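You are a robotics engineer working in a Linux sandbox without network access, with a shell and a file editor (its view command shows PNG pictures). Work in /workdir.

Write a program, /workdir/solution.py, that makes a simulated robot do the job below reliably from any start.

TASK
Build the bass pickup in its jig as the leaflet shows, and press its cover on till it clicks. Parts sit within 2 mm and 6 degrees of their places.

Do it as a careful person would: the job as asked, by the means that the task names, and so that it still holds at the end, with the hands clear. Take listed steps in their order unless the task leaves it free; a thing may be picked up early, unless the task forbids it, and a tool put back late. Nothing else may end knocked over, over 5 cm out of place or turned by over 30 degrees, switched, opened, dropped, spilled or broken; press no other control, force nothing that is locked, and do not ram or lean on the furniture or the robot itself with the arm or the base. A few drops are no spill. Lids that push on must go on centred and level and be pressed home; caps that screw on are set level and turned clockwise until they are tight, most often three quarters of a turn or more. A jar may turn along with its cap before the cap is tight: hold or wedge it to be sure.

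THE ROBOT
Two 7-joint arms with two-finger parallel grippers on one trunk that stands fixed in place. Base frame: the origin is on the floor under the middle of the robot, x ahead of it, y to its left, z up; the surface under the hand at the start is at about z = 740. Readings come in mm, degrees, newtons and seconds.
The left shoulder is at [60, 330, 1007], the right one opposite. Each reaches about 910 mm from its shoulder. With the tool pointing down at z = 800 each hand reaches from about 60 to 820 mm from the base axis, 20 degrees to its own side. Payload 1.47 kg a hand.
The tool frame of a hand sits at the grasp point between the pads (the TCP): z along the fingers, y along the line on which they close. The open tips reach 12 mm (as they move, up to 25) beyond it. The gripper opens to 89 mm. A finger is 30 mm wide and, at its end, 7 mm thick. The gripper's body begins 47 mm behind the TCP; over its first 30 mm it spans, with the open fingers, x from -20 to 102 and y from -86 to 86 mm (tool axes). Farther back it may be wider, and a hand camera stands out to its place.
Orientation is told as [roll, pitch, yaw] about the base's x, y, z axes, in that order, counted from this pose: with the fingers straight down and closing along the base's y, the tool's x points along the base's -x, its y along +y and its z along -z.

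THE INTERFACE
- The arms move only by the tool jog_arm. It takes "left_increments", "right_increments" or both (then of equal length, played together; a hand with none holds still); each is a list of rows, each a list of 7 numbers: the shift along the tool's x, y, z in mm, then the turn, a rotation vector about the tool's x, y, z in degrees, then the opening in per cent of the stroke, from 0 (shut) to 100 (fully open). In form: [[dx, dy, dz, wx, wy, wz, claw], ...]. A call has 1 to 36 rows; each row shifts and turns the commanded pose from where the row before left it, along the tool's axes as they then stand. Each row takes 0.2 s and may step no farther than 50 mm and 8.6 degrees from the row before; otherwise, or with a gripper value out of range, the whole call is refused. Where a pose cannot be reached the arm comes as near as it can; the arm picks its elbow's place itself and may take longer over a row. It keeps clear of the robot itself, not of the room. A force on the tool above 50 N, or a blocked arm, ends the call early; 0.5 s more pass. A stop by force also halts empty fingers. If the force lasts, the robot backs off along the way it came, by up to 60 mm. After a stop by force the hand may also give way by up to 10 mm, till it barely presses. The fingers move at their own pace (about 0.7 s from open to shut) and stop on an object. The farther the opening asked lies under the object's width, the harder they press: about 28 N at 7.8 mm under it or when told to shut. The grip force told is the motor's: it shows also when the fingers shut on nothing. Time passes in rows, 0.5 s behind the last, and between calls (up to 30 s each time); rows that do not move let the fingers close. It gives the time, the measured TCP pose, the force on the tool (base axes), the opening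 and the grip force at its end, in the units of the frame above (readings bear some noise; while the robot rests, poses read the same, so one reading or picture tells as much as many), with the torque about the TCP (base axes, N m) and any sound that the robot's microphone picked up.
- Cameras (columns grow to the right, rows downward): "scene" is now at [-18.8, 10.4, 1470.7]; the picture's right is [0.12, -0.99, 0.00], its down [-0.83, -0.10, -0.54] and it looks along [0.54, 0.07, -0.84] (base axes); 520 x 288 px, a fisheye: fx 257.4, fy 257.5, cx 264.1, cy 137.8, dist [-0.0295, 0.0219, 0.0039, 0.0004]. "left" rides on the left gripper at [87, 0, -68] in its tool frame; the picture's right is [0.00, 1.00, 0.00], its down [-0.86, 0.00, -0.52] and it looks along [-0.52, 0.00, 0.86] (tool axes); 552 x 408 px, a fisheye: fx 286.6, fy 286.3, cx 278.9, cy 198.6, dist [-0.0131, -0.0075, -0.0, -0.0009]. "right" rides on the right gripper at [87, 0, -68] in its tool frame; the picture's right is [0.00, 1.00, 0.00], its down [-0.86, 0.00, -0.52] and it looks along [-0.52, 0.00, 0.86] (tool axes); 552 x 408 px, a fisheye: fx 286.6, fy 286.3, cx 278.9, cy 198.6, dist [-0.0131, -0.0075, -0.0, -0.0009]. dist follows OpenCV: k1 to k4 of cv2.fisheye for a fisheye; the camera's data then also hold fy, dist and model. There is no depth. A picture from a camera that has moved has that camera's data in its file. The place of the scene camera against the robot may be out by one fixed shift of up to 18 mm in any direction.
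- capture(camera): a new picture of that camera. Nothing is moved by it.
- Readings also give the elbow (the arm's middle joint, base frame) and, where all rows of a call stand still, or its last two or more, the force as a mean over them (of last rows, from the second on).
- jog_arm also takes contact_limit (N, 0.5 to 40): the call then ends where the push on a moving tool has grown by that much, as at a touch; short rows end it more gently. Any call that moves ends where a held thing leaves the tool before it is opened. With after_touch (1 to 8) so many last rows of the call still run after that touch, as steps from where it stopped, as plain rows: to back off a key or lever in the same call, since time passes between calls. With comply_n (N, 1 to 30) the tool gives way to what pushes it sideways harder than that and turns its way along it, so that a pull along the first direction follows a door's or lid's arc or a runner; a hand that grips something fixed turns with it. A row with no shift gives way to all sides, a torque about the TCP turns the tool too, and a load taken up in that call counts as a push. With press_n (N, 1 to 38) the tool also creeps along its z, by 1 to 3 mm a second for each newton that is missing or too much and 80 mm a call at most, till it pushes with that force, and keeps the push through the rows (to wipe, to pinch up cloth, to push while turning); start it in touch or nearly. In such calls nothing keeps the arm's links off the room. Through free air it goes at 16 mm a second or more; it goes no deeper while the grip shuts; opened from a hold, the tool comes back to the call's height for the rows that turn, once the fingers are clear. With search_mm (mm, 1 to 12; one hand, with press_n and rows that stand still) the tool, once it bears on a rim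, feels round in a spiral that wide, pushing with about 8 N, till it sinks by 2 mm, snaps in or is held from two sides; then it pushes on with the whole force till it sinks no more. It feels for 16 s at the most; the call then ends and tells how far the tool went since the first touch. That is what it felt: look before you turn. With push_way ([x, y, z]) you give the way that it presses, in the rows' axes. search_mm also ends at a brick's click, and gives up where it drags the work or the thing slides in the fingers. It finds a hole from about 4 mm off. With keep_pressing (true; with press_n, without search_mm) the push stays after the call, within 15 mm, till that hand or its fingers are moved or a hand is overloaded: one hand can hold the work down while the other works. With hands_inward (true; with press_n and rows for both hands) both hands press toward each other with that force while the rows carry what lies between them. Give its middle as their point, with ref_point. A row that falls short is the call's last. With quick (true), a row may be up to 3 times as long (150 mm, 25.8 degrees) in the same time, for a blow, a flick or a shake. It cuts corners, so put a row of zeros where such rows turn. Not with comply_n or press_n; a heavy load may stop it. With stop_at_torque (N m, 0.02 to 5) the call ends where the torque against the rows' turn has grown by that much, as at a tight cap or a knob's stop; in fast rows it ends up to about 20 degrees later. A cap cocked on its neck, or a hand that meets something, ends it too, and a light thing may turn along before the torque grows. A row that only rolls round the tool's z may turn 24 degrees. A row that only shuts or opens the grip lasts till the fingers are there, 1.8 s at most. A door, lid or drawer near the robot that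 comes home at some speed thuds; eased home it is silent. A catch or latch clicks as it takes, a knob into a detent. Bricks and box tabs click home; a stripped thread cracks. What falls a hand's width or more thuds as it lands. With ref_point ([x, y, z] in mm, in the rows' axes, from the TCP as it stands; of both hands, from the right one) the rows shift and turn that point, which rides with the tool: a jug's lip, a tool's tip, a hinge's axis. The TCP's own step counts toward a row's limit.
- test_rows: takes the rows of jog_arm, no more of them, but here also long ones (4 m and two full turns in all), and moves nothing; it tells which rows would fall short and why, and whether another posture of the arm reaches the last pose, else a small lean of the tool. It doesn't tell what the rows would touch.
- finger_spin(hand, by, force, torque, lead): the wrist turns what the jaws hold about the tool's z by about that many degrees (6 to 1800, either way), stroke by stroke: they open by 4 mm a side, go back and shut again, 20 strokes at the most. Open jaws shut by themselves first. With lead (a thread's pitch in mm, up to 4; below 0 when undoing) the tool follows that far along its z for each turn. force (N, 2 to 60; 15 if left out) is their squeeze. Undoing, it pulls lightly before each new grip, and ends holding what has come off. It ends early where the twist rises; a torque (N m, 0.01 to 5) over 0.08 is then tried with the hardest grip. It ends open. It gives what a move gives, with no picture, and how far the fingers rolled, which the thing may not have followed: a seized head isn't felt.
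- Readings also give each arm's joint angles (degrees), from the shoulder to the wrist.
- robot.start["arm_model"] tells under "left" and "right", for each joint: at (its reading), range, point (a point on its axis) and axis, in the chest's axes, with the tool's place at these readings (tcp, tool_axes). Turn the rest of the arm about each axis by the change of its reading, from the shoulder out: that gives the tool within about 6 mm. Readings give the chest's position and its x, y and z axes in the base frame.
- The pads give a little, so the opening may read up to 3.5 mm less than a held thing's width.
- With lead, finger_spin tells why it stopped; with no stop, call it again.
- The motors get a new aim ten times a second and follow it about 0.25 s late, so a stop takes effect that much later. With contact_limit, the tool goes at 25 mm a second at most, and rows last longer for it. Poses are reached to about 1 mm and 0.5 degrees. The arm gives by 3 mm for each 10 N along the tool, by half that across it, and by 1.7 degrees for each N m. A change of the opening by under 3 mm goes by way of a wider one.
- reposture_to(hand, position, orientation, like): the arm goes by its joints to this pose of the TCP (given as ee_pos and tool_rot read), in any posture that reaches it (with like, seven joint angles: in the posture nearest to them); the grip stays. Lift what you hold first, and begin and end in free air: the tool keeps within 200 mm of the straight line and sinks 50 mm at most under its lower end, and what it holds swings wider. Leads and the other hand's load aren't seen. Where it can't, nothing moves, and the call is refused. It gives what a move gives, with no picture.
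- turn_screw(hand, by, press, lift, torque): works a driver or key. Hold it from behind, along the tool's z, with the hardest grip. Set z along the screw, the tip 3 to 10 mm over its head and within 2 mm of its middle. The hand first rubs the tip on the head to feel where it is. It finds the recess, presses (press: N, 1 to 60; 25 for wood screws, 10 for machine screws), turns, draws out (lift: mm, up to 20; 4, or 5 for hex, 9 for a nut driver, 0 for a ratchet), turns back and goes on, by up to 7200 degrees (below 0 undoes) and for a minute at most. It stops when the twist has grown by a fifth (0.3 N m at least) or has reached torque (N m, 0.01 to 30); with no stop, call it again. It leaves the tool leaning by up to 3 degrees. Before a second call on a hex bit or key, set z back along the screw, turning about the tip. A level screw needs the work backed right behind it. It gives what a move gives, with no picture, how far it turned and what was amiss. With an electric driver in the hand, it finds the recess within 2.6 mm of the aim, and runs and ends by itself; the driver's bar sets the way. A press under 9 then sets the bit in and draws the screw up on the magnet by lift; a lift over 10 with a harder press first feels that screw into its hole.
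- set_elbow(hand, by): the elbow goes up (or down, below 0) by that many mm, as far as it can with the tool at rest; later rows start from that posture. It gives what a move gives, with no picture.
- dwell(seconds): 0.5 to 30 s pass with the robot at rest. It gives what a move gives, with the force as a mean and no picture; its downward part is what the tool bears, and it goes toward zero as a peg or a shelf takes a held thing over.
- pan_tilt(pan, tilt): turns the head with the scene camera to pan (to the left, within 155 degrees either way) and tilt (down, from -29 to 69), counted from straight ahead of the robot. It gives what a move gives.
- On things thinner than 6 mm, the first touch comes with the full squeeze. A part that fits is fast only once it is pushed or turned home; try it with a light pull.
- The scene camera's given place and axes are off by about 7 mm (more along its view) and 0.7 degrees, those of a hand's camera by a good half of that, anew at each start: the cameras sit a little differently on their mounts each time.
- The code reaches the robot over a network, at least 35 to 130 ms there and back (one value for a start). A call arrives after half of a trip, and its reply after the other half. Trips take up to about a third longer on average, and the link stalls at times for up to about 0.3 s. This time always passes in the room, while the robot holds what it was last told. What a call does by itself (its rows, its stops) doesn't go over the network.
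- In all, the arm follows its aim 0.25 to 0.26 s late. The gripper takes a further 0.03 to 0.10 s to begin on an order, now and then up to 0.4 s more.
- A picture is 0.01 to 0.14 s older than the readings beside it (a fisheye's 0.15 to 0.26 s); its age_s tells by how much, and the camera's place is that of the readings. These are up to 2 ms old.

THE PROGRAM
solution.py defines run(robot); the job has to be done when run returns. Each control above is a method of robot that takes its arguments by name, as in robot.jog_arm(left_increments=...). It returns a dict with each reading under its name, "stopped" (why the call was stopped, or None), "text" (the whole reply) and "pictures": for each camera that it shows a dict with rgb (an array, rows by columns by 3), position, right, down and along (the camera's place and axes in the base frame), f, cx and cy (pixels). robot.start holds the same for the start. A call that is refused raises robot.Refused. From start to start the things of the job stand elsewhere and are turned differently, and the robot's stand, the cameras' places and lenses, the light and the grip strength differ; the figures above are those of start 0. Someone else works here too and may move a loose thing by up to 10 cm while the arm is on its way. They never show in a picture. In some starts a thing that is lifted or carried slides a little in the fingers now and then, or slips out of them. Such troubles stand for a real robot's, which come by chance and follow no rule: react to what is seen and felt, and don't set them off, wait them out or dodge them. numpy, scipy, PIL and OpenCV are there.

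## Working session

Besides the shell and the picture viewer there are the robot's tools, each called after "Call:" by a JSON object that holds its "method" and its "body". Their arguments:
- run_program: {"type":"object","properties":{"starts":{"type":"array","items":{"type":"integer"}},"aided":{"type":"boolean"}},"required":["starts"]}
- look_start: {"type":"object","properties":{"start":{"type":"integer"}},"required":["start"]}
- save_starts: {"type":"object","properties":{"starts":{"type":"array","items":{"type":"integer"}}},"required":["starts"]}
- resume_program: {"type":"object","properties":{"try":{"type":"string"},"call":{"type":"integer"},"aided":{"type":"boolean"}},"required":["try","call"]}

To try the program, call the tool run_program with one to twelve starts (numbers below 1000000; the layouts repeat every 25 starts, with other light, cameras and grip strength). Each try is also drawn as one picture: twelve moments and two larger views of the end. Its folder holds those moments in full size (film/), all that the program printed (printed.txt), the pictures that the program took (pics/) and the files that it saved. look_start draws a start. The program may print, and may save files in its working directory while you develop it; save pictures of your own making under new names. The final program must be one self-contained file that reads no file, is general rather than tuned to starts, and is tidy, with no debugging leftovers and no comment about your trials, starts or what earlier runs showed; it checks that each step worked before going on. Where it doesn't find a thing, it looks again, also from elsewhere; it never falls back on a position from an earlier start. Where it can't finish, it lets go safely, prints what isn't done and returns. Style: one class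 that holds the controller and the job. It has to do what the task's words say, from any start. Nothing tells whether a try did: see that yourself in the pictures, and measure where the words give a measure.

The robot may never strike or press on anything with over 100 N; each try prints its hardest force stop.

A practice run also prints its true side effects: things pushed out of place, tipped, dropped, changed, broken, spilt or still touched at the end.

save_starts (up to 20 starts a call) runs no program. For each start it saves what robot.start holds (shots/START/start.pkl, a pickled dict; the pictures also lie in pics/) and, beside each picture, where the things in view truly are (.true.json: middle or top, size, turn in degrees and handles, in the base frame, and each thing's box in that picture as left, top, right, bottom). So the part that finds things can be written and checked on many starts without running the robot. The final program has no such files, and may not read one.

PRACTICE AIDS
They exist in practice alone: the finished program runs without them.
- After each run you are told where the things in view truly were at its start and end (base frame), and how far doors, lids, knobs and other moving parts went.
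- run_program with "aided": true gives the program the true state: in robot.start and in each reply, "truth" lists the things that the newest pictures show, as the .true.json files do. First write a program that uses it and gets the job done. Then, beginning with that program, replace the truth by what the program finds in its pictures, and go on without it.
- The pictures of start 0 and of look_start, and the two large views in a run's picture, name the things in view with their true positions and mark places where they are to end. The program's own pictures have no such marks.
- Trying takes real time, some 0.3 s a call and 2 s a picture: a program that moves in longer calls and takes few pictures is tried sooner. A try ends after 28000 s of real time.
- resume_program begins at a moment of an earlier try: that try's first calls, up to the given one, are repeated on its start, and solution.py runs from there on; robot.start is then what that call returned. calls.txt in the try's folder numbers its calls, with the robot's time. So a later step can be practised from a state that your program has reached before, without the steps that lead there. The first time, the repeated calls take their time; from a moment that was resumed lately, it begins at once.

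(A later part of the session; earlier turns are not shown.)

```bash
cd /workdir && cut -c1-260 runs/017_start26/log.txt
```

```text
  12.9   find jig 1 [[681. -45. -90.]]
  49.4     fit T:jig [1, 2, 3, 4, 5] [674.89 -39.64 759.28  -0.02   0.   -89.91] q 0.93 d [-5.78 -5.82 -1.05 -0.03  0.01  0.53]
  93.4     fit T:jig [6, 7, 8, 9, 10] [675.1  -39.66 758.71   0.02   0.   -89.73] q 0.96 d [ 0.02  0.21 -0.57  0.04  0.    0.18]
  93.4 survey
 136.4   find holder 1 [[ 685. -230.   90.]]
 136.4   find cover 1 [[ 516. -146.  166.]]
 136.4   find baseplate 1 [[536. 199.  72.]]
 136.4   find rest 1 [[515. -15.  90.]]
 136.4   find coil 2 [[599. 105.  18.], [702. 106.  89.]]
 136.4   find pole 8 [[746. -72.  -0.], [ 506. -360.   -0.], [ 767. -276.    0.], [ 726. -375.    0.], [ 606. -268.   -0.], [ 766. -186.    0.], [600.  44.  -0.]]
 136.4     fit T:bar [15, 11, 16] [515.58 -15.08 754.16  -0.     0.01  89.68] q 0.85 d [ 0.04 -0.21 -0.05  0.   -0.   -0.05] [[515.00, -15.00], 754.00, -90.00, 0]
 136.4   find leaflet 1 [[ 848. -105.  -78.]]
 136.4  -> survey False
 136.4 take <item=<kind=baseplate pose=[536.1  199.12 741.6    0.02   0.02  71.72]> hand=right held=[  9.     0.    26.22 180.     0.   180.  ] pose=[ 533.29  190.58  767.82 -179.98    0.     71.72] direct=True cost=8.23>
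 152.5     fit T:baseplate [19] [536.43 199.5  740.79   0.02  -0.01  71.89] q 0.94 d [ 0.47 -0.2  -0.8   0.   -0.03  0.18] [[536.00, 199.00], 740.00, -108.00, 0]
 155.6     fit T:baseplate [20] [536.35 199.4  740.63   0.03  -0.02  71.94] q 0.92 d [-0.12  0.04 -0.16  0.01 -0.01  0.05] [[536.00, 199.00], 740.00, -108.00, 0]
 160.9     feel False at [532.7 191.2 766.6] miss [-0.86  0.36 -0.25] F [0.00, 0.00, 0.10]
 163.7  -> take [   8.99    0.     26.34 -179.9    -0.   -179.84]
 163.7 insert right baseplate [0. 0. 0. 0. 0. 0.] [   8.99    0.     26.34 -179.9    -0.   -179.84]
 170.9 see_held right baseplate [   8.99    0.     26.34 -179.9    -0.   -179.84]
 172.0     fit H:baseplate [21] [674.99 -39.45 768.58  -0.2   -0.25 -89.79] q 0.84 d [ 0.25  0.07 -0.45 -0.2  -0.25  0.17] [[675.00, -40.00], 768.00, -90.00, 0]
 172.0  -> see_held [  8.74   0.07  26.79 179.9    0.   179.99]
 177.0     feel True at [675.3 -47.7 786.3] miss [0.28 0.72 1.81] F [-0.60, -0.20, 0.70]
 179.2 inspect right baseplate [0. 0. 0. 0. 0. 0.]
 185.8     fit H:baseplate [22] [675.51 -39.16 758.91   0.02  -0.22 -89.66] q 0.94 d [-0.5   0.41  0.2   0.   -0.22  0.07] [[675.00, -39.00], 759.00, -90.00, 0]
 185.8  -> inspect [-0.5   0.41  0.2   0.   -0.22  0.07]
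 185.8 take <item=<kind=bar pose=[515.58 -15.08 754.16  -0.     0.01  89.68]> hand=right held=[ -0.     0.    27.69 180.     0.   180.  ] pose=[515.58 -15.08 781.85 180.     0.    89.68] direct=True cost=6.92>
 192.9     fit T:bar [23] [515.51 -14.4  754.3   -0.     0.02  90.05] q 0.84 d [0.68 0.08 0.13 0.   0.01 0.37] [[515.00, -15.00], 754.00, -90.00, 0]
 195.8     fit T:bar [24] [515.35 -14.83 754.23  -0.     0.01  89.75] q 0.81 d [-0.43  0.16 -0.07  0.   -0.01 -0.3 ] [[515.00, -15.00], 754.00, -90.00, 0]
 199.5     feel False at [515.6 -15.2 781.8] miss [ 0.25 -0.37 -0.12] F [0.50, 0.50, -0.50]
 202.1  -> take [   0.42    0.     27.47  180.     -0.   -179.95]
 202.1 insert right bar [-0.5   0.41  2.    0.    0.    0.07] [   0.42    0.     27.47  180.     -0.   -179.95]
 208.5 see_held right bar [   0.42    0.     27.47  180.     -0.   -179.95]
 209.6     fit H:bar [25] [675.8  -39.25 770.83   0.35  -0.14 -89.39] q 0.51 d [ 0.37 -0.24 -0.    0.25 -0.24  0.26] [[676.00, -40.00], 770.00, -90.00, 0]
 209.6  -> see_held [   0.05   -0.24   27.47 -179.75    0.    179.79]
 214.8     feel True at [675.7 -38.7 789. ] miss [-0.17  0.58  1.82] F [0.20, 0.00, 1.40]
 217.2 inspect right bar [-0.5   0.41  2.    0.    0.    0.07]
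 224.2     fit H:bar [26] [675.49 -38.77 762.3    0.15   1.48 -89.96] q 0.79 d [-0.38 -0.01  1.59  0.14  1.47 -0.3 ] [[676.00, -39.00], 761.00, -90.00, 0]
 224.2  -> inspect [-0.88  0.4   3.59  0.14  1.47 -0.23]
 224.2 take <item=<kind=coil pose=[598.67 104.68 740.76   0.01   0.02  17.67]> hand=right held=[ -0.     0.    33.56 180.     0.   180.  ] pose=[ 598.68  104.68  774.32 -179.99    0.     17.67] direct=True cost=3.58>
 232.6     fit T:coil [27] [599.27 104.45 740.78   0.01   0.    17.74] q 0.95 d [ 0.51 -0.41  0.03 -0.   -0.02  0.07] [[599.00, 104.00], 740.00, 18.00, 0]
 235.5     fit T:coil [28] [599.42 104.36 740.9    0.01  -0.02  17.82] q 0.94 d [ 0.11 -0.13  0.11 -0.   -0.02  0.08] [[599.00, 104.00], 740.00, 18.00, 0]
 240.2     feel False at [599.8 103.8 774.8] miss [ 0.38 -0.56  0.34] F [0.10, 0.70, -0.40]
 242.8  -> take [  -0.01    0.     33.91 -179.7    -0.    179.88]
 242.8 insert right coil [-0.51 11.91  8.    0.    0.    0.07] [  -0.01    0.     33.91 -179.7    -0.    179.88]
 251.9 see_held right coil [  -0.01    0.     33.91 -179.7    -0.    179.88]
 253.0     fit H:coil [29] [687.02 -38.75 787.3   -0.14   0.19 -89.62] q 0.91 d [-0.06  0.14 -0.19 -0.24 -0.01  0.06] [[687.00, -39.00], 786.00, 90.00, 0]
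 253.0  -> see_held [   0.05    0.14   34.1  -179.94   -0.    179.82]
 260.3     feel True at [686.9 -39.  801.6] miss [0.01 0.03 1.79] F [-0.50, 0.40, 1.30]
 262.5 inspect right coil [-0.51 11.91  8.    0.    0.    0.07]
 269.8     fit H:coil [30] [686.95 -39.2  767.35  -0.15  -0.14 -89.61] q 0.93 d [ 0.1  -0.06  0.64 -0.16 -0.14  0.05] [[687.00, -40.00], 767.00, 90.00, 0]
 269.8  -> inspect [-0.41 11.85  8.64 -0.16 -0.14  0.12]
 269.8 take <item=<kind=coil pose=[702.09 105.73 741.08   0.01   0.01  89.27]> hand=left held=[  9.     0.    33.56 180.     0.   180.  ] pose=[702.2  114.74 774.65 179.99  -0.   -90.73] direct=True cost=6.57>
 281.6     fit T:coil [31] [702.61 104.95 741.11   0.01   0.02  89.25] q 0.92 d [-0.77 -0.53  0.03 -0.    0.01 -0.02] [[702.00, 105.00], 740.00, -91.00, 0]
 284.5     fit T:coil [32] [702.37 104.73 741.18   0.01   0.02  89.23] q 0.92 d [-0.23  0.24  0.07 -0.    0.   -0.03] [[702.00, 105.00], 740.00, -91.00, 0]
 289.2     feel False at [702.6 113.8 774.1] miss [ 0.11  0.07 -0.65] F [0.10, -0.50, 0.10]
 292.0  -> take [   8.86    0.     33.35 -180.      0.   -179.93]
 292.0 insert left coil [ -0.48 -11.09   8.     0.     0.     0.07] [   8.86    0.     33.35 -180.      0.   -179.93]
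 298.0 see_held left coil [   8.86    0.     33.35 -180.      0.   -179.93]
 299.1     fit H:coil [33] [663.84 -37.61 787.28  -0.43  -0.44  89.91] q 0.93 d [ 0.29  0.12 -0.15 -0.33 -0.14 -0.02] [[664.00, -37.00], 786.00, -90.00, 0]
 299.1  -> see_held [   8.56    0.12   33.5   179.67    0.   -179.9 ]
 305.4     feel True at [664.  -30.5 805. ] miss [-0.08 -0.09  5.26] F [0.10, -0.40, 0.50]
 307.6 inspect left coil [ -0.48 -11.09   8.     0.     0.     0.07]
 313.2     fit H:coil [34] [663.77 -39.41 767.93   0.03   0.27 -89.91] q 0.89 d [ 0.24 -0.03  0.64  0.06  0.27 -0.07] [[664.00, -39.00], 767.00, -90.00, 0]
 313.2  -> inspect [ -0.25 -11.12   8.64   0.06   0.27   0.  ]
 313.2 take <item=<kind=pole pose=[ 506.49 -359.5   740.37   -0.01   -0.     -0.01]> hand=right held=[ -0.     0.    41.94 180.     0.   180.  ] pose=[ 506.49 -359.49  782.3   179.99   -0.     -0.01] direct=True cost=4.09>
 326.3     fit T:pole [35] [ 505.96 -359.73  740.33   -0.02    0.01   -0.2 ] q 0.93 d [-0.53 -0.23 -0.03 -0.01  0.01 -0.19] [[505.00, -360.00], 740.00, -45.00, 0]
 329.3     fit T:pole [36] [ 506.09 -359.98  740.27   -0.02    0.     -0.39] q 0.81 d [ 0.13 -0.24 -0.07  0.   -0.   -0.19] [[505.00, -360.00], 740.00, -45.00, 0]
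 332.9     feel False at [ 505.9 -359.7  781.3] miss [-0.19  0.28 -0.9 ] F [0.70, -0.90, 0.30]
 334.3 Traceback (most recent call last):
  File "solution.py", line 864, in run
    try: b.build()
         ~~~~~~~^^
  File "solution.py", line 803, in build
    self.step()
    ~~~~~~~~~^^
  File "solution.py", line 790, in step
    held = self.take(plan)
  File "solution.py", line 855, in g
    try: r=f(s,*a,**k)
           ~^^^^^^^^^^
  File "solution.py", line 686, in take
    self.things.remove(item)
    ~~~~~~~~~~~~~~~~~~^^^^^^
ValueError: The truth value of an array with more than one element is ambiguous. Use a.any() or a.all()
```

```bash
cd /workdir; ls; cat mk.sh; wc -l src/*; cat src/a_head.py src/b_shapes.py src/c_init.py src/c_motion.py
```

```text
ba1.py
ba2.py
base.py
base2.py
built
crop.py
data.py
ef.py
geo.py
head.tmp
keep.pkl
m1.py
m2.py
m3.py
m4.py
mk.sh
mont.py
pics
pr.sh
runs
sh.py
shots
solution.py
src
start0
t.py
t2.py
v
vt.py
#!/bin/bash
cd /workdir; cat src/a_head.py src/b_shapes.py src/c_init.py src/c_motion.py src/d_vision.py src/e_plan.py src/f_job.py src/${1:-dev_run}.py > solution.py && python3 -c "import solution" && wc -l solution.py
   84 src/a_head.py
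  138 src/b_shapes.py
   19 src/c_init.py
  121 src/c_motion.py
  171 src/d_vision.py
   33 src/dev_collect.py
   13 src/dev_init.py
   60 src/dev_run.py
  126 src/e_plan.py
  149 src/f_job.py
  914 total
"""Builds the bass pickup in its jig: baseplate, ferrite bar, two coils, eight poles, cover.

Lengths are in mm and angles in degrees. A pose is a 4 x 4 matrix. A part's own frame has its origin
in the middle of its underside, x along its length and z up; the jig's lies in the floor of its pocket.
"""
from itertools import islice, product
from types import SimpleNamespace as Record

import cv2
import numpy as np
from numpy.linalg import inv, norm
from scipy.ndimage import gaussian_filter1d
from scipy.spatial.transform import Rotation

HANDS = ("left", "right")
SHOULDER = {"left": np.array([60., 330., 1007.]), "right": np.array([60., -330., 1007.])}
PARK = {"left": (380, 420, 1000), "right": (380, -420, 1000)}
TABLE = 740.
TRAVEL_Z = 855.                       # the TCP crosses the table no lower than this
STROKE = 88.5
STANDING = (4, 4, .4, .1, .1, 3)      # how well a standing thing's rough pose is known
SCATTER = np.diag([.5] * 3 + [np.radians(.2)] * 3) ** 2       # of the tool about its commanded pose


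class Setback(Exception):
    """A step did not work out; the hand is freed and the step is begun anew."""


def frame(xyz=(0, 0, 0), yaw=0., pitch=0., roll=0.):
    pose = np.eye(4)
    pose[:3, :3] = Rotation.from_euler("xyz", [roll, pitch, yaw], degrees=True).as_matrix()
    pose[:3, 3] = xyz
    return pose


def tool(xyz, yaw, lean=0., roll=0.):
    """Tool pose as the readings tell it; a positive lean tips the fingers toward the camera's side."""
    return frame(xyz, yaw, lean, roll) @ np.diag([-1., 1., -1., 1.])


def twist(v):
    """The pose of a shift and a rotation vector (radians)."""
    pose = np.eye(4)
    pose[:3, :3] = Rotation.from_rotvec(v[3:]).as_matrix()
    pose[:3, 3] = v[:3]
    return pose


def untwist(pose):
    return np.r_[pose[:3, 3], Rotation.from_matrix(pose[:3, :3]).as_rotvec()]


def shifted(pose, by):
    return frame(by) @ pose


def raised(pose, dz):
    return shifted(pose, (0, 0, dz))


def apply(pose, points):
    return np.asarray(points) @ pose[:3, :3].T + pose[:3, 3]


def heading(v):
    return np.degrees(np.arctan2(v[1], v[0]))


def wrap(angle, period=360.):
    return (angle + period / 2) % period - period / 2


def tilt(pose):
    return np.degrees(np.arccos(np.clip(pose[2, 2], -1, 1)))


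def apart(a, b):
    """Level distance between two poses."""
    return norm(a[:2, 3] - b[:2, 3])


def fingertip(opening):
    """How far the fingertips reach beyond the TCP at an opening."""
    return np.sqrt(55 ** 2 - (opening / 2 - 9) ** 2) - 29.9
# An edge model has a row for each edge point: place, normal, tangent, the change of colour along the
# normal (brighter, bluer), and the range of the cosine between normal and viewer in which it shows.
ALWAYS, NEVER, OUTLINE, FLANK, FRONT = (-2, 2), (0, 0), (-2, -.02), (-.13, .13), (.35, 2)
BRIGHTER, BLUER = np.eye(2)
COLOUR_AXES = np.array([[.35, .45, .2], [-1, 0, 1]])
POLE_GRID = [(x, y) for y in (11.5, -11.5) for x in (-28.5, -9.5, 9.5, 28.5)]


def line(a, b, normal, colour, shows=ALWAYS, spacing=2.5):
    length = norm(np.subtract(b, a))
    points = np.linspace(a, b, int(length / spacing) + 2)
    return np.c_[points, np.tile(np.r_[normal, np.subtract(b, a) / length, colour, shows], (len(points), 1))]


def rectangle(length, width, z, colour, shows=ALWAYS, x=0., y=0., corner=2.):
    a, b = length / 2, width / 2
    return np.vstack([side for s in (-1, 1) for side in (
        line((x + corner - a, y + s * b, z), (x + a - corner, y + s * b, z), (0, s, 0), colour, shows),
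        line((x + s * a, y + corner - b, z), (x + s * a, y + b - corner, z), (s, 0, 0), colour, shows, 1.5))])


def ring(x, y, z, radius, colour, shows=ALWAYS, count=16, arc=(0, 360)):
    angles = np.radians(np.interp(np.arange(count) + .5, (0, count), arc))
    normals = np.c_[np.cos(angles), np.sin(angles), 0 * angles]
    return np.c_[normals * radius + (x, y, z), normals, np.cross((0, 0, 1), normals),
                 np.tile(np.r_[colour, shows], (count, 1))]


def flanks(x, y, heights, radius, colour):
    edges = np.vstack([ring(x, y, z, radius, colour, FLANK, 24) for z in heights])
    edges[:, 6:9] = 0, 0, 1
    return edges


def shape(size, face, warmth, least, *edges, yaws=range(0, 180, 5)):
    """A thing is sought at the given yaws by the edges at the height face, and must score at least least.

    warmth is how much warmer than the table's that face's colour is. Edges that never show mark obstacles.
    """
    edges = np.vstack(edges)
    return Record(size=np.array(size), face=face, warmth=warmth, least=least, yaws=yaws,
                  solid=edges[:, :3], edges=edges[edges[:, 11] < edges[:, 12]])


WOOD, CREAM, GREY = 2.15, 1.3, .83
POSTS = list(product((-38.5, 38.5), (-11.5, 11.5)))
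SHAPES = {
    "jig": shape(
        (150, 100, 3), 3, None, .45,
        rectangle(93.7, 49.5, 3, BRIGHTER),
        rectangle(72.2, 14, 3.3, -.6 * BRIGHTER - .8 * BLUER, y=-43.3),
        rectangle(149.7, 99.7, 2.5, BLUER, OUTLINE, y=-6.1, corner=7),
        rectangle(150, 100, 3, BLUER, NEVER, y=-6), yaws=range(-132, -47, 4)),
    "leaflet": shape(
        (420, 0, 265), 0, None, .2,
        line((-207, 0, 0), (207, 0, 0), (0, -1, 0), BLUER - BRIGHTER, spacing=5),
        *[line((s * 210, 1, 2), (s * 210, 38, 82), (s, 0, 0), BLUER - BRIGHTER) for s in (-1, 1)],
        *[line((-215, .46 * z - 6, z), (215, .46 * z - 6, z), (0, -1, 0), BLUER, NEVER, 12) for z in range(0, 270, 15)],
        yaws=range(-120, -59, 2)),
    "holder": shape((150, 76, 14), 14, WOOD, .55, rectangle(149.5, 75.5, 14, BLUER, OUTLINE, corner=5)),
    "rest": shape(
        (96, 44, 14), 4, WOOD, .6,
        rectangle(95.7, 43.7, 4.5, BLUER, OUTLINE, corner=4),
        *[rectangle(7, 30, 14, BLUER, NEVER, x=x) for x in (-21, 21)]),
    "baseplate": shape(
        (92, 48, 21), 5, GREY, .35,
        *[ring(x, y, 5, 5.45, BRIGHTER, count=13, arc=np.sign(y) * np.array((-55, 235))) for x, y in POLE_GRID],
        *[line((x - 4, s * 6.1, 5), (x + 4, s * 6.1, 5), (0, s, 0), BRIGHTER) for x in (-19, 0, 19) for s in (-1, 1)],
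        *[line((s * 34.8, -4, 5), (s * 34.8, 4, 5), (s, 0, 0), BRIGHTER, spacing=1.2) for s in (-1, 1)],
        *[line((-41, s * 23.4, 7.7), (41, s * 23.4, 7.7), (0, s, 0), BLUER, OUTLINE) for s in (-1, 1)],
        *[line((s * 45.7, -16, 5), (s * 45.7, 16, 5), (s, 0, 0), BLUER, OUTLINE) for s in (-1, 1)],
        *[flanks(x, y, range(9, 19, 2), 2.1, BLUER) for x, y in POSTS],
        *[ring(x, y, 21, 1.5, BLUER, NEVER, 4) for x, y in POSTS], rectangle(92, 48, 8, BLUER, NEVER)),
    "bar": shape(
        (68, 11, 6), 6, GREY, .45,
        rectangle(68, 11.2, 6, BRIGHTER, OUTLINE, corner=1.5), rectangle(68, 11.2, .3, BRIGHTER, FRONT, corner=1.5)),
    "coil": shape(
        (86, 22, 13), 13, GREY, .36,
        *[ring(x, 0, 13, 5.05, BRIGHTER) for x, _ in POLE_GRID[:4]],
        *[ring(x, 0, 13, 2.1, BRIGHTER, count=8) for x in (-38.5, 38.5)],
        *[line((-31, s * 11, 13), (31, s * 11, 13), (0, s, 0), .6 * (BLUER + BRIGHTER), OUTLINE) for s in (-1, 1)],
        *[ring(s * 32, 0, 13, 11, .6 * (BLUER + BRIGHTER), OUTLINE, 12, (-90 * s, 180 - 90 * s)) for s in (-1, 1)]),
    "pole": shape(
        (9.5, 9.5, 24), 24, GREY, .55,
        ring(0, 0, 23.8, 3.75, -BRIGHTER, count=24), ring(0, 0, 23.5, 4.75, BRIGHTER, NEVER),
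        flanks(0, 0, range(3, 18, 3), 4.8, BRIGHTER), ring(0, 0, .8, 4.7, BRIGHTER, FRONT, 24), yaws=[0]),
    "cover": shape(
        (97, 53, 20), 20, CREAM, .5,
        *[ring(x, y, 20, 5.25, BRIGHTER) for x, y in POLE_GRID],
        rectangle(97, 53, 19.7, -BRIGHTER, OUTLINE, corner=6), rectangle(97, 53, 20, BRIGHTER, NEVER)),
}
# The edges that show away from the table: in the fingers, and in the jig.
HELD = {kind: model.edges[(model.edges[:, 12] > 0) | (model.edges[:, 10] <= 0)] for kind, model in SHAPES.items()}
SEATED = dict(HELD, pole=ring(0, 0, 23.8, 3.75, -BRIGHTER, count=24))
HELD["pole"] = np.vstack([ring(0, 0, 23.2, 4.75, .5 * BRIGHTER - BLUER, (-2, -.5), 40),
                          ring(0, 0, .8, 4.7, BRIGHTER, FRONT, 40), flanks(0, 0, range(2, 8), 4.75, BRIGHTER)])
HOLE = ring(0, 0, 19, 5.05, BRIGHTER, count=24)         # of a coil, seen from the seat of its pole


def handling(tips, entry, sunk, shifts=(0, 9, -9, 18, -18), leans=(0,), turns=(0, 180)):
    """The fingertips grip tips over a part's underside, so far off its middle and leaning so much.

    Coming down into the jig it may first touch at the height entry, and is in once it is under sunk.
    """
    return Record(tips=tips, entry=entry, sunk=sunk, shifts=shifts, leans=leans, turns=turns)


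PARTS = {
    "baseplate": handling(3.2, 3, 1.6),
    "bar": handling(2.7, 5, 3.7),
    "coil": handling(8.5, 21, 17),
    "pole": handling(17, 21, 17.5, (0, 5, -5, 9, -9), (0, 10, 20, 28), range(0, 360, 15)),
    "cover": handling(10, 26, 6.3),
}
# The leaflet's order, with each part's seat over the pocket's floor.
STEPS = ([("baseplate", (0, 0, 0)), ("bar", (0, 0, 2)), ("coil", (0, 11.5, 8)), ("coil", (0, -11.5, 8))]
         + [("pole", (x, y, 2)) for x, y in POLE_GRID] + [("cover", (0, 0, 5))])
JIG_FLOOR = 19.                       # over the table
# Where, in turn, a part is tried round its seat.
FEELING = [(0, 0), (0, 0)] + [(r * x, .7 * r * y) for r in (1, 2, 3)
                              for x, y in ((1, 0), (-1, 0), (0, 1), (0, -1), (1, 1), (-1, -1), (1, -1), (-1, 1))]


def thing(kind, pose):
    return Record(kind=kind, pose=pose)


def body(item):
    """The middle of a thing's footprint, and its size."""
    return item.pose @ frame((0, -6 * (item.kind == "jig"), 0)), SHAPES[item.kind].size


def beside(item, points):
    """How far points lie outside a thing's footprint."""
    pose, size = body(item)
    return (abs(apply(inv(pose), points)[..., :2]) - size[:2] / 2).max(-1)


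class PickupBuilder:
    def __init__(self, robot):
        self.robot = robot
        self.readings = dict(robot.start)
        self.heard = ""
        self.aim, self.doubt, self.mount = {}, {}, {}
        self.claw = {hand: 100. for hand in HANDS}
        self.parked = {hand: False for hand in HANDS}
        self.jig = {}                 # as each arm reckons it
        self.things = []              # all that stands on the table
        self.built = []               # the seated parts, in the jig's frame
        self.holes = {}               # where the coils' holes were last seen, likewise
        self.surveyed = []            # the views of the last survey
        for hand in HANDS:
            self.forget_aim(hand, 1)
            picture, camera = robot.start["pictures"][hand], frame(robot.start["pictures"][hand]["position"])
            camera[:3, :3] = Rotation.from_matrix(np.c_[picture["right"], picture["down"], picture["along"]]).as_matrix()
            self.mount[hand] = inv(self.pose(hand)) @ camera

    # ------------------------------------------------------------------ motion

    def call(self, control, **arguments):
        reply = getattr(self.robot, control)(**arguments)
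        self.readings.update(reply)
        self.heard += str(reply.get("heard", ""))
        return reply

    def pose(self, hand):
        roll, pitch, yaw = self.readings[hand + "_tool_rot"]
        return tool(self.readings[hand + "_ee_pos"], yaw, pitch, roll)

    def opening(self, hand):
        return self.readings[hand + "_opening"]

    def forget_aim(self, hand, doubt):
        self.aim[hand], self.doubt[hand] = self.pose(hand), SCATTER * doubt

    def correct_aim(self, hand):
        """Kalman update of the commanded pose, about which the arm's joints stick and slip."""
        aim, pose, doubt = self.aim[hand], self.pose(hand), self.doubt[hand]
        miss = np.r_[pose[:3, 3] - aim[:3, 3], untwist(pose @ inv(aim))[3:]]
        if norm(miss[:3]) > 4:
            return self.forget_aim(hand, 2)
        gain = doubt @ inv(doubt + SCATTER)
        change = gain @ miss
        self.aim[hand] = twist(np.r_[0, 0, 0, change[3:]]) @ aim
        self.aim[hand][:3, 3] = aim[:3, 3] + change[:3]
        self.doubt[hand] = doubt - gain @ doubt

    def move(self, hand, *path, opening=None, step=40., rest=1, **options):
        """Takes the tool straight through the poses of path. Returns why it stopped short, or None."""
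        if opening is not None:
            self.claw[hand] = float(np.clip(100 * opening / STROKE, 0, 100))
        rows, aims = [], [self.aim[hand]]
        for goal in path:
            origin = aims[-1]
            way = untwist(inv(origin) @ goal)
            count = int(max(1, np.ceil(norm(way[:3]) / step), np.ceil(np.degrees(norm(way[3:])) / 7)))
            for i in range(1, count + 1):
                row = untwist(inv(aims[-1]) @ origin @ twist(way * i / count))
                row = np.round(np.r_[row[:3], np.degrees(row[3:])], 1)
                rows.append(row.tolist() + [self.claw[hand]])
                aims.append(aims[-1] @ twist(np.r_[row[:3], np.radians(row[3:])]))
        rows += [[0.] * 6 + [self.claw[hand]]] * rest
        for first in range(0, len(rows), 36):
            reply = self.call("jog_arm", **{hand + "_increments": rows[first:first + 36]}, **options)
            stop = reply["stopped"] or next((key for key in reply if "out of reach" in key), None)
            if stop:
                break
        lever = np.eye(6)
        lever[:3, 3:] = np.cross(aims[-1][:3, 3] - aims[0][:3, 3], np.eye(3))
        self.doubt[hand] = lever @ self.doubt[hand] @ lever.T + SCATTER / 500
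        self.aim[hand] = aims[-1]
        if stop or "press_n" in options:
            self.forget_aim(hand, 1 if stop else 30)
        elif norm(reply[hand + "_wrist_force"]) < 3:
            self.correct_aim(hand)
        return stop

    def go(self, hand, *path, **options):
        """A move through free air: any stop is a setback."""
        stop = self.move(hand, *path, **options)
        if stop:
            raise Setback(stop)

    def feel(self, hand, goal, limit=3., step=1.):
        """Goes gently toward goal and tells whether something was touched on the way."""
        stop = self.move(hand, goal, step=step, rest=0, contact_limit=limit)
        if stop and "as much as was asked" not in stop:
            raise Setback(stop)
        return bool(stop)

    def set_fingers(self, hand, opening):
        self.move(hand, opening=opening, rest=3)

    def rise(self, hand, height=TRAVEL_Z):
        """Straight up, slowly at first."""
        for dz, step in ((8, 2), (np.inf, 25)):
            dz = min(dz, height - self.aim[hand][2, 3])
            if dz > 1:
                if self.move(hand, raised(self.aim[hand], dz), step=step, rest=0):
                    self.go(hand, raised(self.aim[hand], min(dz, max(0, height - self.aim[hand][2, 3]))), step=step)

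    def wrist_turn(self, hand, pose):
        """The tool's yaw, counted from the one that puts the camera straight away from the shoulder."""
        return wrap(heading(pose[:3, 1]) + 90 - heading(pose[:3, 3] - SHOULDER[hand]))

    def in_reach(self, hand, pose):
        flange = pose[:3, 3] - 247 * pose[:3, 2]
        inward = SHOULDER[hand] - flange
        inward = inward - pose[:3, 2] * (inward @ pose[:3, 2])
        stretch = norm(flange + 76 * inward / norm(inward) - SHOULDER[hand])
        return 200 < stretch < 637 and abs(self.wrist_turn(hand, pose)) < 130

    def travel(self, hand, goal, opening=None):
        """Over the table to goal, with the other arm parked and the wrist turning the way that it can."""
        self.park(HANDS[hand == "left"])
        self.parked[hand] = False
        if apart(self.aim[hand], goal) > 12 or norm(untwist(inv(self.aim[hand]) @ goal)[3:]) > .2:
            self.rise(hand)
            ends = self.aim[hand], raised(goal, max(0, TRAVEL_Z - goal[2, 3]))
            yaws = [self.wrist_turn(hand, end) + heading(end[:3, 3] - SHOULDER[hand]) + 180 for end in ends]
            leans = [untwist(inv(tool((0, 0, 0), yaw)) @ end)[3:] for yaw, end in zip(yaws, ends)]
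            count = int(max(norm(ends[1][:3, 3] - ends[0][:3, 3]) / 38, abs(yaws[1] - yaws[0]) / 6.3,
                            np.degrees(norm(leans[1] - leans[0])) / 5)) + 1
            path = [tool((1 - t) * ends[0][:3, 3] + t * ends[1][:3, 3], (1 - t) * yaws[0] + t * yaws[1])
                    @ twist(np.r_[0, 0, 0, (1 - t) * leans[0] + t * leans[1]])
                    for t in np.arange(1, count + 1) / count]
            self.go(hand, *path, opening=opening, rest=2)
        self.go(hand, goal, opening=opening, step=20, rest=2)

    def park(self, hand):
        """Puts the arm aside, elbow up and wrist in the middle of its range."""
        if self.parked[hand]:
            return
        self.rise(hand, TRAVEL_Z + 20)
        self.call("reposture_to", hand=hand, position=list(PARK[hand]), orientation=[0, 0, 180],
                  like=[-16, -27, 0, 137, 0, 70, -16])
        self.forget_aim(hand, 1)
        self.parked[hand] = True
```

```bash
cd /workdir; cat src/d_vision.py src/e_plan.py
```

```text
    # ------------------------------------------------------------------ seeing

    def look(self, hand):
        self.call("dwell", seconds=.5)
        return self.view(hand, self.robot.capture(camera=hand)["pictures"][hand], self.pose(hand), self.opening(hand))

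    def view(self, hand, picture, pose, opening):
        return Record(hand=hand, lens=picture, tool=pose, opening=opening,
                      light=((picture["rgb"] / 255.) ** 2.2).astype("f4"))

    def camera(self, view):
        return view.tool @ self.mount[view.hand]

    def project(self, view, points):
        """Pixels of points that are given in the camera's frame."""
        lens = view.lens
        radius = np.hypot(points[..., 0], points[..., 1]) + 1e-9
        angle = np.arctan2(radius, points[..., 2])
        scale = angle * np.polyval([*lens["dist"][::-1], 1], np.minimum(angle, 1.3) ** 2) / radius
        return points[..., :2] * scale[..., None] * (lens["f"], lens["fy"]) + (lens["cx"], lens["cy"])

    def in_sight(self, view, points):
        """Which points (camera frame) lie in the picture and not behind the gripper."""
        pixels, size = self.project(view, points), np.array(view.light.shape[1::-1])
        seen = (abs(pixels - size / 2) < size / 2 - 5).all(-1) & (norm(pixels - size / 2, axis=-1) < .52 * size[0])
        mount = self.mount[view.hand]
        rays = points @ mount[:3, :3].T + 1e-9
        seen &= rays[..., 2] > -.4 * rays[..., 0]
        gap, tip = view.opening / 2, fingertip(view.opening)
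        for side in (-1, 1):
            for corners in (((-17, gap + .5, -70), (17, gap + 17, tip + 2)), ((-25, gap, -70), (25, 90, tip - 36))):
                a, b = ((np.multiply(corner, (1, side, 1)) - mount[:3, 3]) / rays for corner in corners)
                seen &= np.minimum(a, b).max(-1) > np.minimum(np.maximum(a, b).min(-1), .99)
        return seen

    def trace(self, view, edges, pose, reach):
        """Seeks each edge point of a model across its edge, within reach pixels.

        Returns the points that should show (own and camera frame), how their pixels move across the edge
        with a shift in the camera's frame, and how far off the edges were found (nan: not found).
        """
        relative = inv(self.camera(view)) @ pose
        toward = (inv(relative)[:3, 3] - edges[:, :3])[:, :2]
        facing = (toward * edges[:, 3:5]).sum(1) / norm(toward, axis=1)
        points = apply(relative, edges[:, :3])
        steep = norm(np.cross(edges[:, 6:9] @ relative[:3, :3].T, points), axis=1) > .2 * norm(points, axis=1)
        shown = (facing > edges[:, 11]) & (facing < edges[:, 12]) & steep & self.in_sight(view, points)
        edges, points = edges[shown], points[shown]
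        if not shown.any():
            return points, points, points, np.zeros(0)
        pixels = self.project(view, points)
        slopes = (self.project(view, points[:, None] + .01 * np.eye(3)) - pixels[:, None]) / .01
        outward, along = (np.einsum("nk,nkp->np", edges[:, i:i + 3] @ relative[:3, :3].T, slopes) for i in (3, 6))
        along /= norm(along, axis=1, keepdims=True)
        across = along[:, ::-1] * (-1, 1)
        across *= np.sign((across * outward).sum(1, keepdims=True))
        steps = np.arange(-reach - 2, reach + 2.1, .25)
        probes = (pixels[:, None] + steps[:, None] * across[:, None])
        profile = sum(cv2.remap(view.light, (probes + side * along[:, None]).astype("f4"), None, cv2.INTER_CUBIC)
                      for side in (-.7, 0, .7)) / 3
        profile = profile / (profile.mean(1, keepdims=True) + .004)
        rise = 4 * gaussian_filter1d((profile * (edges[:, 9:11] @ COLOUR_AXES)[:, None]).sum(2), 2, order=1)
        peaks = (rise > np.roll(rise, 1, 1)) & (rise >= np.roll(rise, -1, 1)) & (abs(steps) <= reach)
        best = np.argmax(peaks * rise * (1 - .5 * (steps / reach) ** 2), 1).clip(1, len(steps) - 2)
        before, peak, after = (rise[np.arange(len(best)), best + i] for i in (-1, 0, 1))
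        offset = steps[best] + .125 * (before - after) / np.minimum(before - 2 * peak + after, -1e-9)
        offset[(peak < .025) | (abs(offset) > reach)] = np.nan
        return edges[:, :3], points, np.einsum("nkp,np->nk", slopes, across), offset

    def fit(self, views, edges, guess, spread, reaches=(6, 4, 2.5, 1.5, 1.5), calibrate=False):
        """The pose at which a thing's edges match the views, and the share of its edges that do.

        spread tells how far it may be from guess (3 shifts, 3 turns, in its own frame).
        With calibrate, the camera's mount is fitted too.
        """
        hand, pose = views[0].hand, guess
        spread = np.r_[spread, (4, 4, 4, 1, 1, 1) if calibrate else (1e-6,) * 6] * np.tile([1] * 3 + [np.pi / 180] * 3, 2)
        mount = self.mount[hand]
        for reach in reaches:
            rows, offsets = [], []
            for view in views:
                own, points, slope, offset = self.trace(view, edges, pose, reach)
                turned = slope @ (inv(self.camera(view)) @ pose)[:3, :3]
                rows.append(np.c_[turned, np.cross(own, turned), -slope, -np.cross(points, slope)] * spread)
                offsets.append(offset)
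            rows, offsets = np.vstack(rows), np.concatenate(offsets)
            found = np.isfinite(offsets)
            rows, change = rows[found], np.zeros(12)
            strayed = np.r_[untwist(inv(guess) @ pose), untwist(inv(mount) @ self.mount[hand])] / spread
            for scale in (reach, reach / 3, reach / 5, reach / 5):
                weights = 2 / (1 + ((offsets[found] - rows @ change) / scale) ** 2)
                change = np.linalg.solve(rows.T * weights @ rows + np.eye(12), rows.T * weights @ offsets[found] - strayed)
            pose = pose @ twist((change * spread)[:6])
            if calibrate:
                self.mount[hand] = self.mount[hand] @ twist((change * spread)[6:])
        return pose, (abs(offsets[found] - rows @ change) < .6).sum() / max(len(offsets), 20)

    def slopes(self, views, corner, cell, size, z):
        """A map of the plane at height z, merged from the views: where and which way its colours change."""
        spots = np.meshgrid(*[low + cell * (np.arange(count // 4) * 4 + 1.5) for low, count in zip(corner, size)], [z])
        spots = np.stack(spots, -1)[:, :, 0]
        field, weights = np.zeros((4, size[1], size[0]), "f4"), .01
        for view in views:
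            points = apply(inv(self.camera(view)), spots)
            weight = self.in_sight(view, points) * np.exp(-(norm(spots - self.camera(view)[:3, 3], axis=-1) ** 2
                                                            - (self.camera(view)[2, 3] - z) ** 2) / 130 ** 2)
            weight, pixels = (cv2.resize(a.astype("f4"), size) for a in (weight, self.project(view, points)))
            light = cv2.GaussianBlur(view.light, (0, 0), .5 * cell)
            colours = np.log(cv2.remap(light, pixels, None, cv2.INTER_LINEAR) + .004) @ COLOUR_AXES.T.astype("f4")
            for i in (0, 1):
                dx, dy = (cv2.Sobel(colours[..., i], -1, *way, scale=1 / 8) for way in ((1, 0), (0, 1)))
                field[2 * i:2 * i + 2] += np.array([dx, dy]) * (weight / np.sqrt(dx * dx + dy * dy + .008))
            weights = weights + weight
        return field / weights

    def seek(self, views, kind, foot):
        """Rough poses, best first, of things of a kind that stand at the height foot."""
        model = SHAPES[kind]
        nadirs = np.array([self.camera(view)[:2, 3] for view in views])
        cell, corner = max(1.5, model.size[0] / 50), nadirs.min(0) - 200
        width, height = (4 * int(extent / cell / 4) for extent in nadirs.max(0) + 200 - corner)
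        edges = model.edges[abs(model.edges[:, 2] - model.face) < 3]
        half = int(norm(edges[:, :2], axis=1).max() / cell) + 1
        field = np.pad(self.slopes(views, corner, cell, (width, height), foot + model.face), [(0, 0)] + [(half, half)] * 2)
        edges = edges[::1 + len(edges) // 90]
        best, yaws = np.zeros((2, height, width), "f4")
        for yaw in model.yaws:
            turn, score = frame(yaw=yaw)[:2, :2].T, np.zeros_like(best)
            places = np.round(edges[:, :2] @ turn / cell).astype(int) + half
            shares = (edges[:, 9:11, None] * (edges[:, 3:5] @ turn)[:, None]).reshape(-1, 4) / abs(edges[:, 9:11]).sum()
            for i, channel in np.argwhere(shares):
                x, y = places[i]
                cv2.scaleAdd(field[channel, y:y + height, x:x + width], shares[i, channel], score, score)
            yaws[score > best], best = yaw, np.maximum(best, score)
        peaks = np.argwhere((best == cv2.dilate(best, np.ones((9, 9)))) & (best > .25))
        return [(frame((*(corner + cell * np.array([x, y])), foot), yaws[y, x]), best[y, x])
                for y, x in sorted(peaks, key=lambda peak: -best[tuple(peak)])]

    def warmth(self, view, points):
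        """How much warmer than the table's the colour at some points is."""
        pixels = self.project(view, apply(inv(self.camera(view)), points)).astype("f4")
        there, everywhere = (np.log(light + .004) @ COLOUR_AXES[1] for light in (
            cv2.remap(view.light, pixels[None], None, cv2.INTER_LINEAR)[0], view.light[::4, ::4]))
        return np.percentile(everywhere, 92) - there

    def showing(self, views, pose):
        """The views that show a place, nearest first."""
        views = [view for view in views if self.in_sight(view, apply(inv(self.camera(view)), pose[:3, 3]))]
        return sorted(views, key=lambda view: apart(self.camera(view), pose))

    def looks_right(self, view, kind, pose):
        """Whether a thing's face has its colour and, if it is a pole, whether the table shows round it."""
        model = SHAPES[kind]
        face = [(x * model.size[0], y * model.size[1], model.face) for x in (-.22, 0, .22) for y in (-.3, .3)]
        around = ring(0, 0, 0, 12, BLUER)[:, :3]
        return (abs(np.median(self.warmth(view, apply(pose, face))) - model.warmth) < .45
                and (kind != "pole" or np.percentile(self.warmth(view, apply(pose, around)), 20) < .35))

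    def find(self, views, kind, count, others, foot):
        """Up to count things of a kind that the views show, and that stand clear of the others."""
        found, model = [], SHAPES[kind]
        places = (pose_score for pose_score in self.seek(views, kind, foot)
                  if all(beside(other, pose_score[0][:3, 3]) > 2 for other in found + others))
        for pose, score in islice(places, count + 10):
            near = views if kind == "leaflet" else self.showing(views, raised(pose, model.face))[:3]
            if near and len(found) < count:
                pose, match = self.fit(near, model.edges, pose, np.multiply(STANDING, 1 + (kind == "leaflet") * 3))
                if match * score > model.least and (not model.warmth or self.looks_right(near[0], kind, pose)):
                    found.append(thing(kind, pose))
        return found

    # ------------------------------------------------------------------ knowing the table

    def table(self, hand):
        return self.jig[hand][2, 3] - JIG_FLOOR

    def viewpoint(self, hand, spot, turn=0., lean=12.):
        """The tool pose that puts the camera at spot, leaning outward as far as the reach demands."""
        bearing = heading(np.subtract(spot, SHOULDER[hand]))
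        for outward in range(0, 41, 5):
            pose = frame(yaw=bearing, pitch=-outward) @ tool((0, 0, 0), 180 + turn, lean)
            pose = shifted(pose, spot - (pose @ self.mount[hand])[:3, 3])
            pose = raised(pose, max(0, TABLE + 80 - pose[2, 3]))
            if self.in_reach(hand, pose) and self.in_reach(hand, raised(pose, max(0, TRAVEL_Z - pose[2, 3]))):
                return pose

    def look_from(self, hand, spots):
        views = []
        for spot in spots:
            pose = self.viewpoint(hand, *spot)
            if pose is not None:
                self.travel(hand, pose, STROKE)
                views.append(self.look(hand))
        return views

    def find_jig(self):
        """Finds the jig, and calibrates both hand cameras on it."""
        for hand, x, y in (("left", 660, 40), ("right", 660, -120), ("left", 660, 220), ("left", 520, 40)):
            views = self.look_from(hand, [((x, y, TABLE + 280),)])
            found = self.find(views, "jig", 1, [], TABLE + JIG_FLOOR)
            if found:
                break
        else:
            raise Setback("the jig is not to be seen")
        rough = found[0].pose
        for hand in (hand, HANDS[hand == "left"]):
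            radial = frame(rough[:3, 3], heading(rough[:3, 3] - SHOULDER[hand]))
            views = self.look_from(hand, [(apply(radial, spot), turn, lean) for spot, turn, lean in (
                ((30, 0, 210), 0, 5), ((25, 75, 135), 65, 0), ((-40, 0, 170), 0, 35),
                ((25, -75, 135), -65, 0), ((70, 0, 135), 0, 0))])
            rough, match = self.fit(views, SHAPES["jig"].edges, rough, (10, 10, 5, .05, .05, 3),
                                    (24, 16, 12, 8, 5, 3, 2, 1.5, 1.5), calibrate=True)
            if match < .6:
                raise Setback("the jig does not show clearly")
            self.jig[hand] = rough

    def survey(self, shift=(0, 0)):
        """Looks over the table and notes all that stands on it. Returns whether every loose part was found."""
        jig, views = self.jig["left"], []
        rounds = {"left": ((-110, 90), (-110, 280), (70, 280), (70, 90)),
                  "right": ((-110, -70), (70, -70), (70, -260), (-110, -260))}
        for hand in sorted(HANDS, key=self.parked.get):
            views += self.look_from(hand, [(jig[:3, 3] + (x + shift[0], y + shift[1], 240), 0, 25 if x > 0 else 12)
                                           for x, y in rounds[hand]])
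        table, things = self.table("left"), [thing("jig", jig)]
        wanted = [kind for kind, _ in STEPS[len(self.built):]]
        for kind in ("holder", "cover", "baseplate", "rest", "coil", "pole"):
            count = wanted.count(kind) if kind in PARTS else 1
            if count:
                things += self.find(views, kind, count, things, table)
        if "bar" in wanted:
            rests = [item for item in things if item.kind == "rest"]
            bars = [thing("bar", pose) for rest in rests for pose, match in [
                self.fit(self.showing(views, rest.pose)[:3], SHAPES["bar"].edges, raised(rest.pose, 14), STANDING)]
                if match > .6]
            things += bars or self.find(views, "bar", 1, things, table)
        self.things, self.surveyed = things + self.find(views, "leaflet", 1, [], table), views
        return sorted(wanted) == sorted(item.kind for item in things if item.kind in PARTS)

    def still_there(self, views, item):
        """Corrects a thing's pose from new views, if it is still about where it was."""
        pose, match = self.fit(views, SHAPES[item.kind].edges, item.pose, STANDING)
        if match > .5:
            item.pose = pose
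        return match > .5

    # ------------------------------------------------------------------ planning

    def obstacles(self, around, without=None):
        points = np.vstack([apply(item.pose, SHAPES[item.kind].solid) for item in self.things if item is not without])
        return points[norm(points[:, :2] - around[:2, 3], axis=1) < np.where(points[:, 2] > around[2, 3] + 40, 230, 75)]

    def clearance(self, pose, opening, obstacles):
        """The least gap between the gripper (pads, their ribs, body) and the obstacles."""
        x, y, z = apply(inv(pose), obstacles).T
        gap, tip = opening / 2, fingertip(max(opening - 6, 0))
        return min(np.max([abs(x - middle) - length, abs(y) - width, z - end], 0).min(initial=99)
                   for middle, length, width, end in ((0, 15, gap + 7, tip), (0, 8.5, gap + 14, tip - 6.5), (31, 81, 90, -42)))

    def stance(self, hand, poses, opening, obstacles):
        """Of some tool poses, the cost and the pose of the easiest and safest; the cost is inf if none will do."""
        best = np.inf, None
        for pose in poses:
            if self.in_reach(hand, pose) and self.in_reach(hand, raised(pose, max(0, TRAVEL_Z - pose[2, 3]))):
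                gap = self.clearance(pose, opening, obstacles)
                cost = 12 / max(min(gap, 8), .1) + (self.wrist_turn(hand, pose) / 90) ** 2
                if gap > 1.5 and cost < best[0]:
                    best = cost, pose
        return best

    def grips(self, kind):
        """The ways to hold a part: their cost, and the part's pose in the tool's frame."""
        part, size = PARTS[kind], SHAPES[kind].size
        for lean, shift in product(part.leans, part.shifts):
            yield (lean / 6 + abs(shift) / max(part.shifts) * 3 + lean * (5 - shift) / -300,
                   inv(tool((0, 0, part.tips), 0, lean) @ frame((shift, 0, -fingertip(size[1])))))

    def taking(self, hand, item, held):
        poses = [item.pose @ frame(yaw=turn) @ inv(held) for turn in PARTS[item.kind].turns]
        return self.stance(hand, poses, SHAPES[item.kind].size[1] + 6, self.obstacles(item.pose, item))

    def seating(self, hand, kind, seat, held):
        seat = raised(self.jig[hand] @ seat, 4)
        poses = [seat @ frame(yaw=turn) @ inv(held) for turn in PARTS[kind].turns if turn % 90 == 0]
        return self.stance(hand, poses, SHAPES[kind].size[1] + 6, self.obstacles(seat))

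    def plan(self, item, seat):
        """The best way to take a part. It is direct if the same grip also serves to seat it."""
        plans = []
        for hand, (cost, held) in product(HANDS, self.grips(item.kind)):
            seating = self.seating(hand, item.kind, seat, held)[0]
            taking, pose = self.taking(hand, item, held)
            if pose is not None:
                plans.append(Record(item=item, hand=hand, held=held, pose=pose, direct=seating < np.inf,
                                    cost=cost + taking + min(seating, 50) + self.parked[hand]))
        return min(plans, key=lambda plan: plan.cost, default=None)
```

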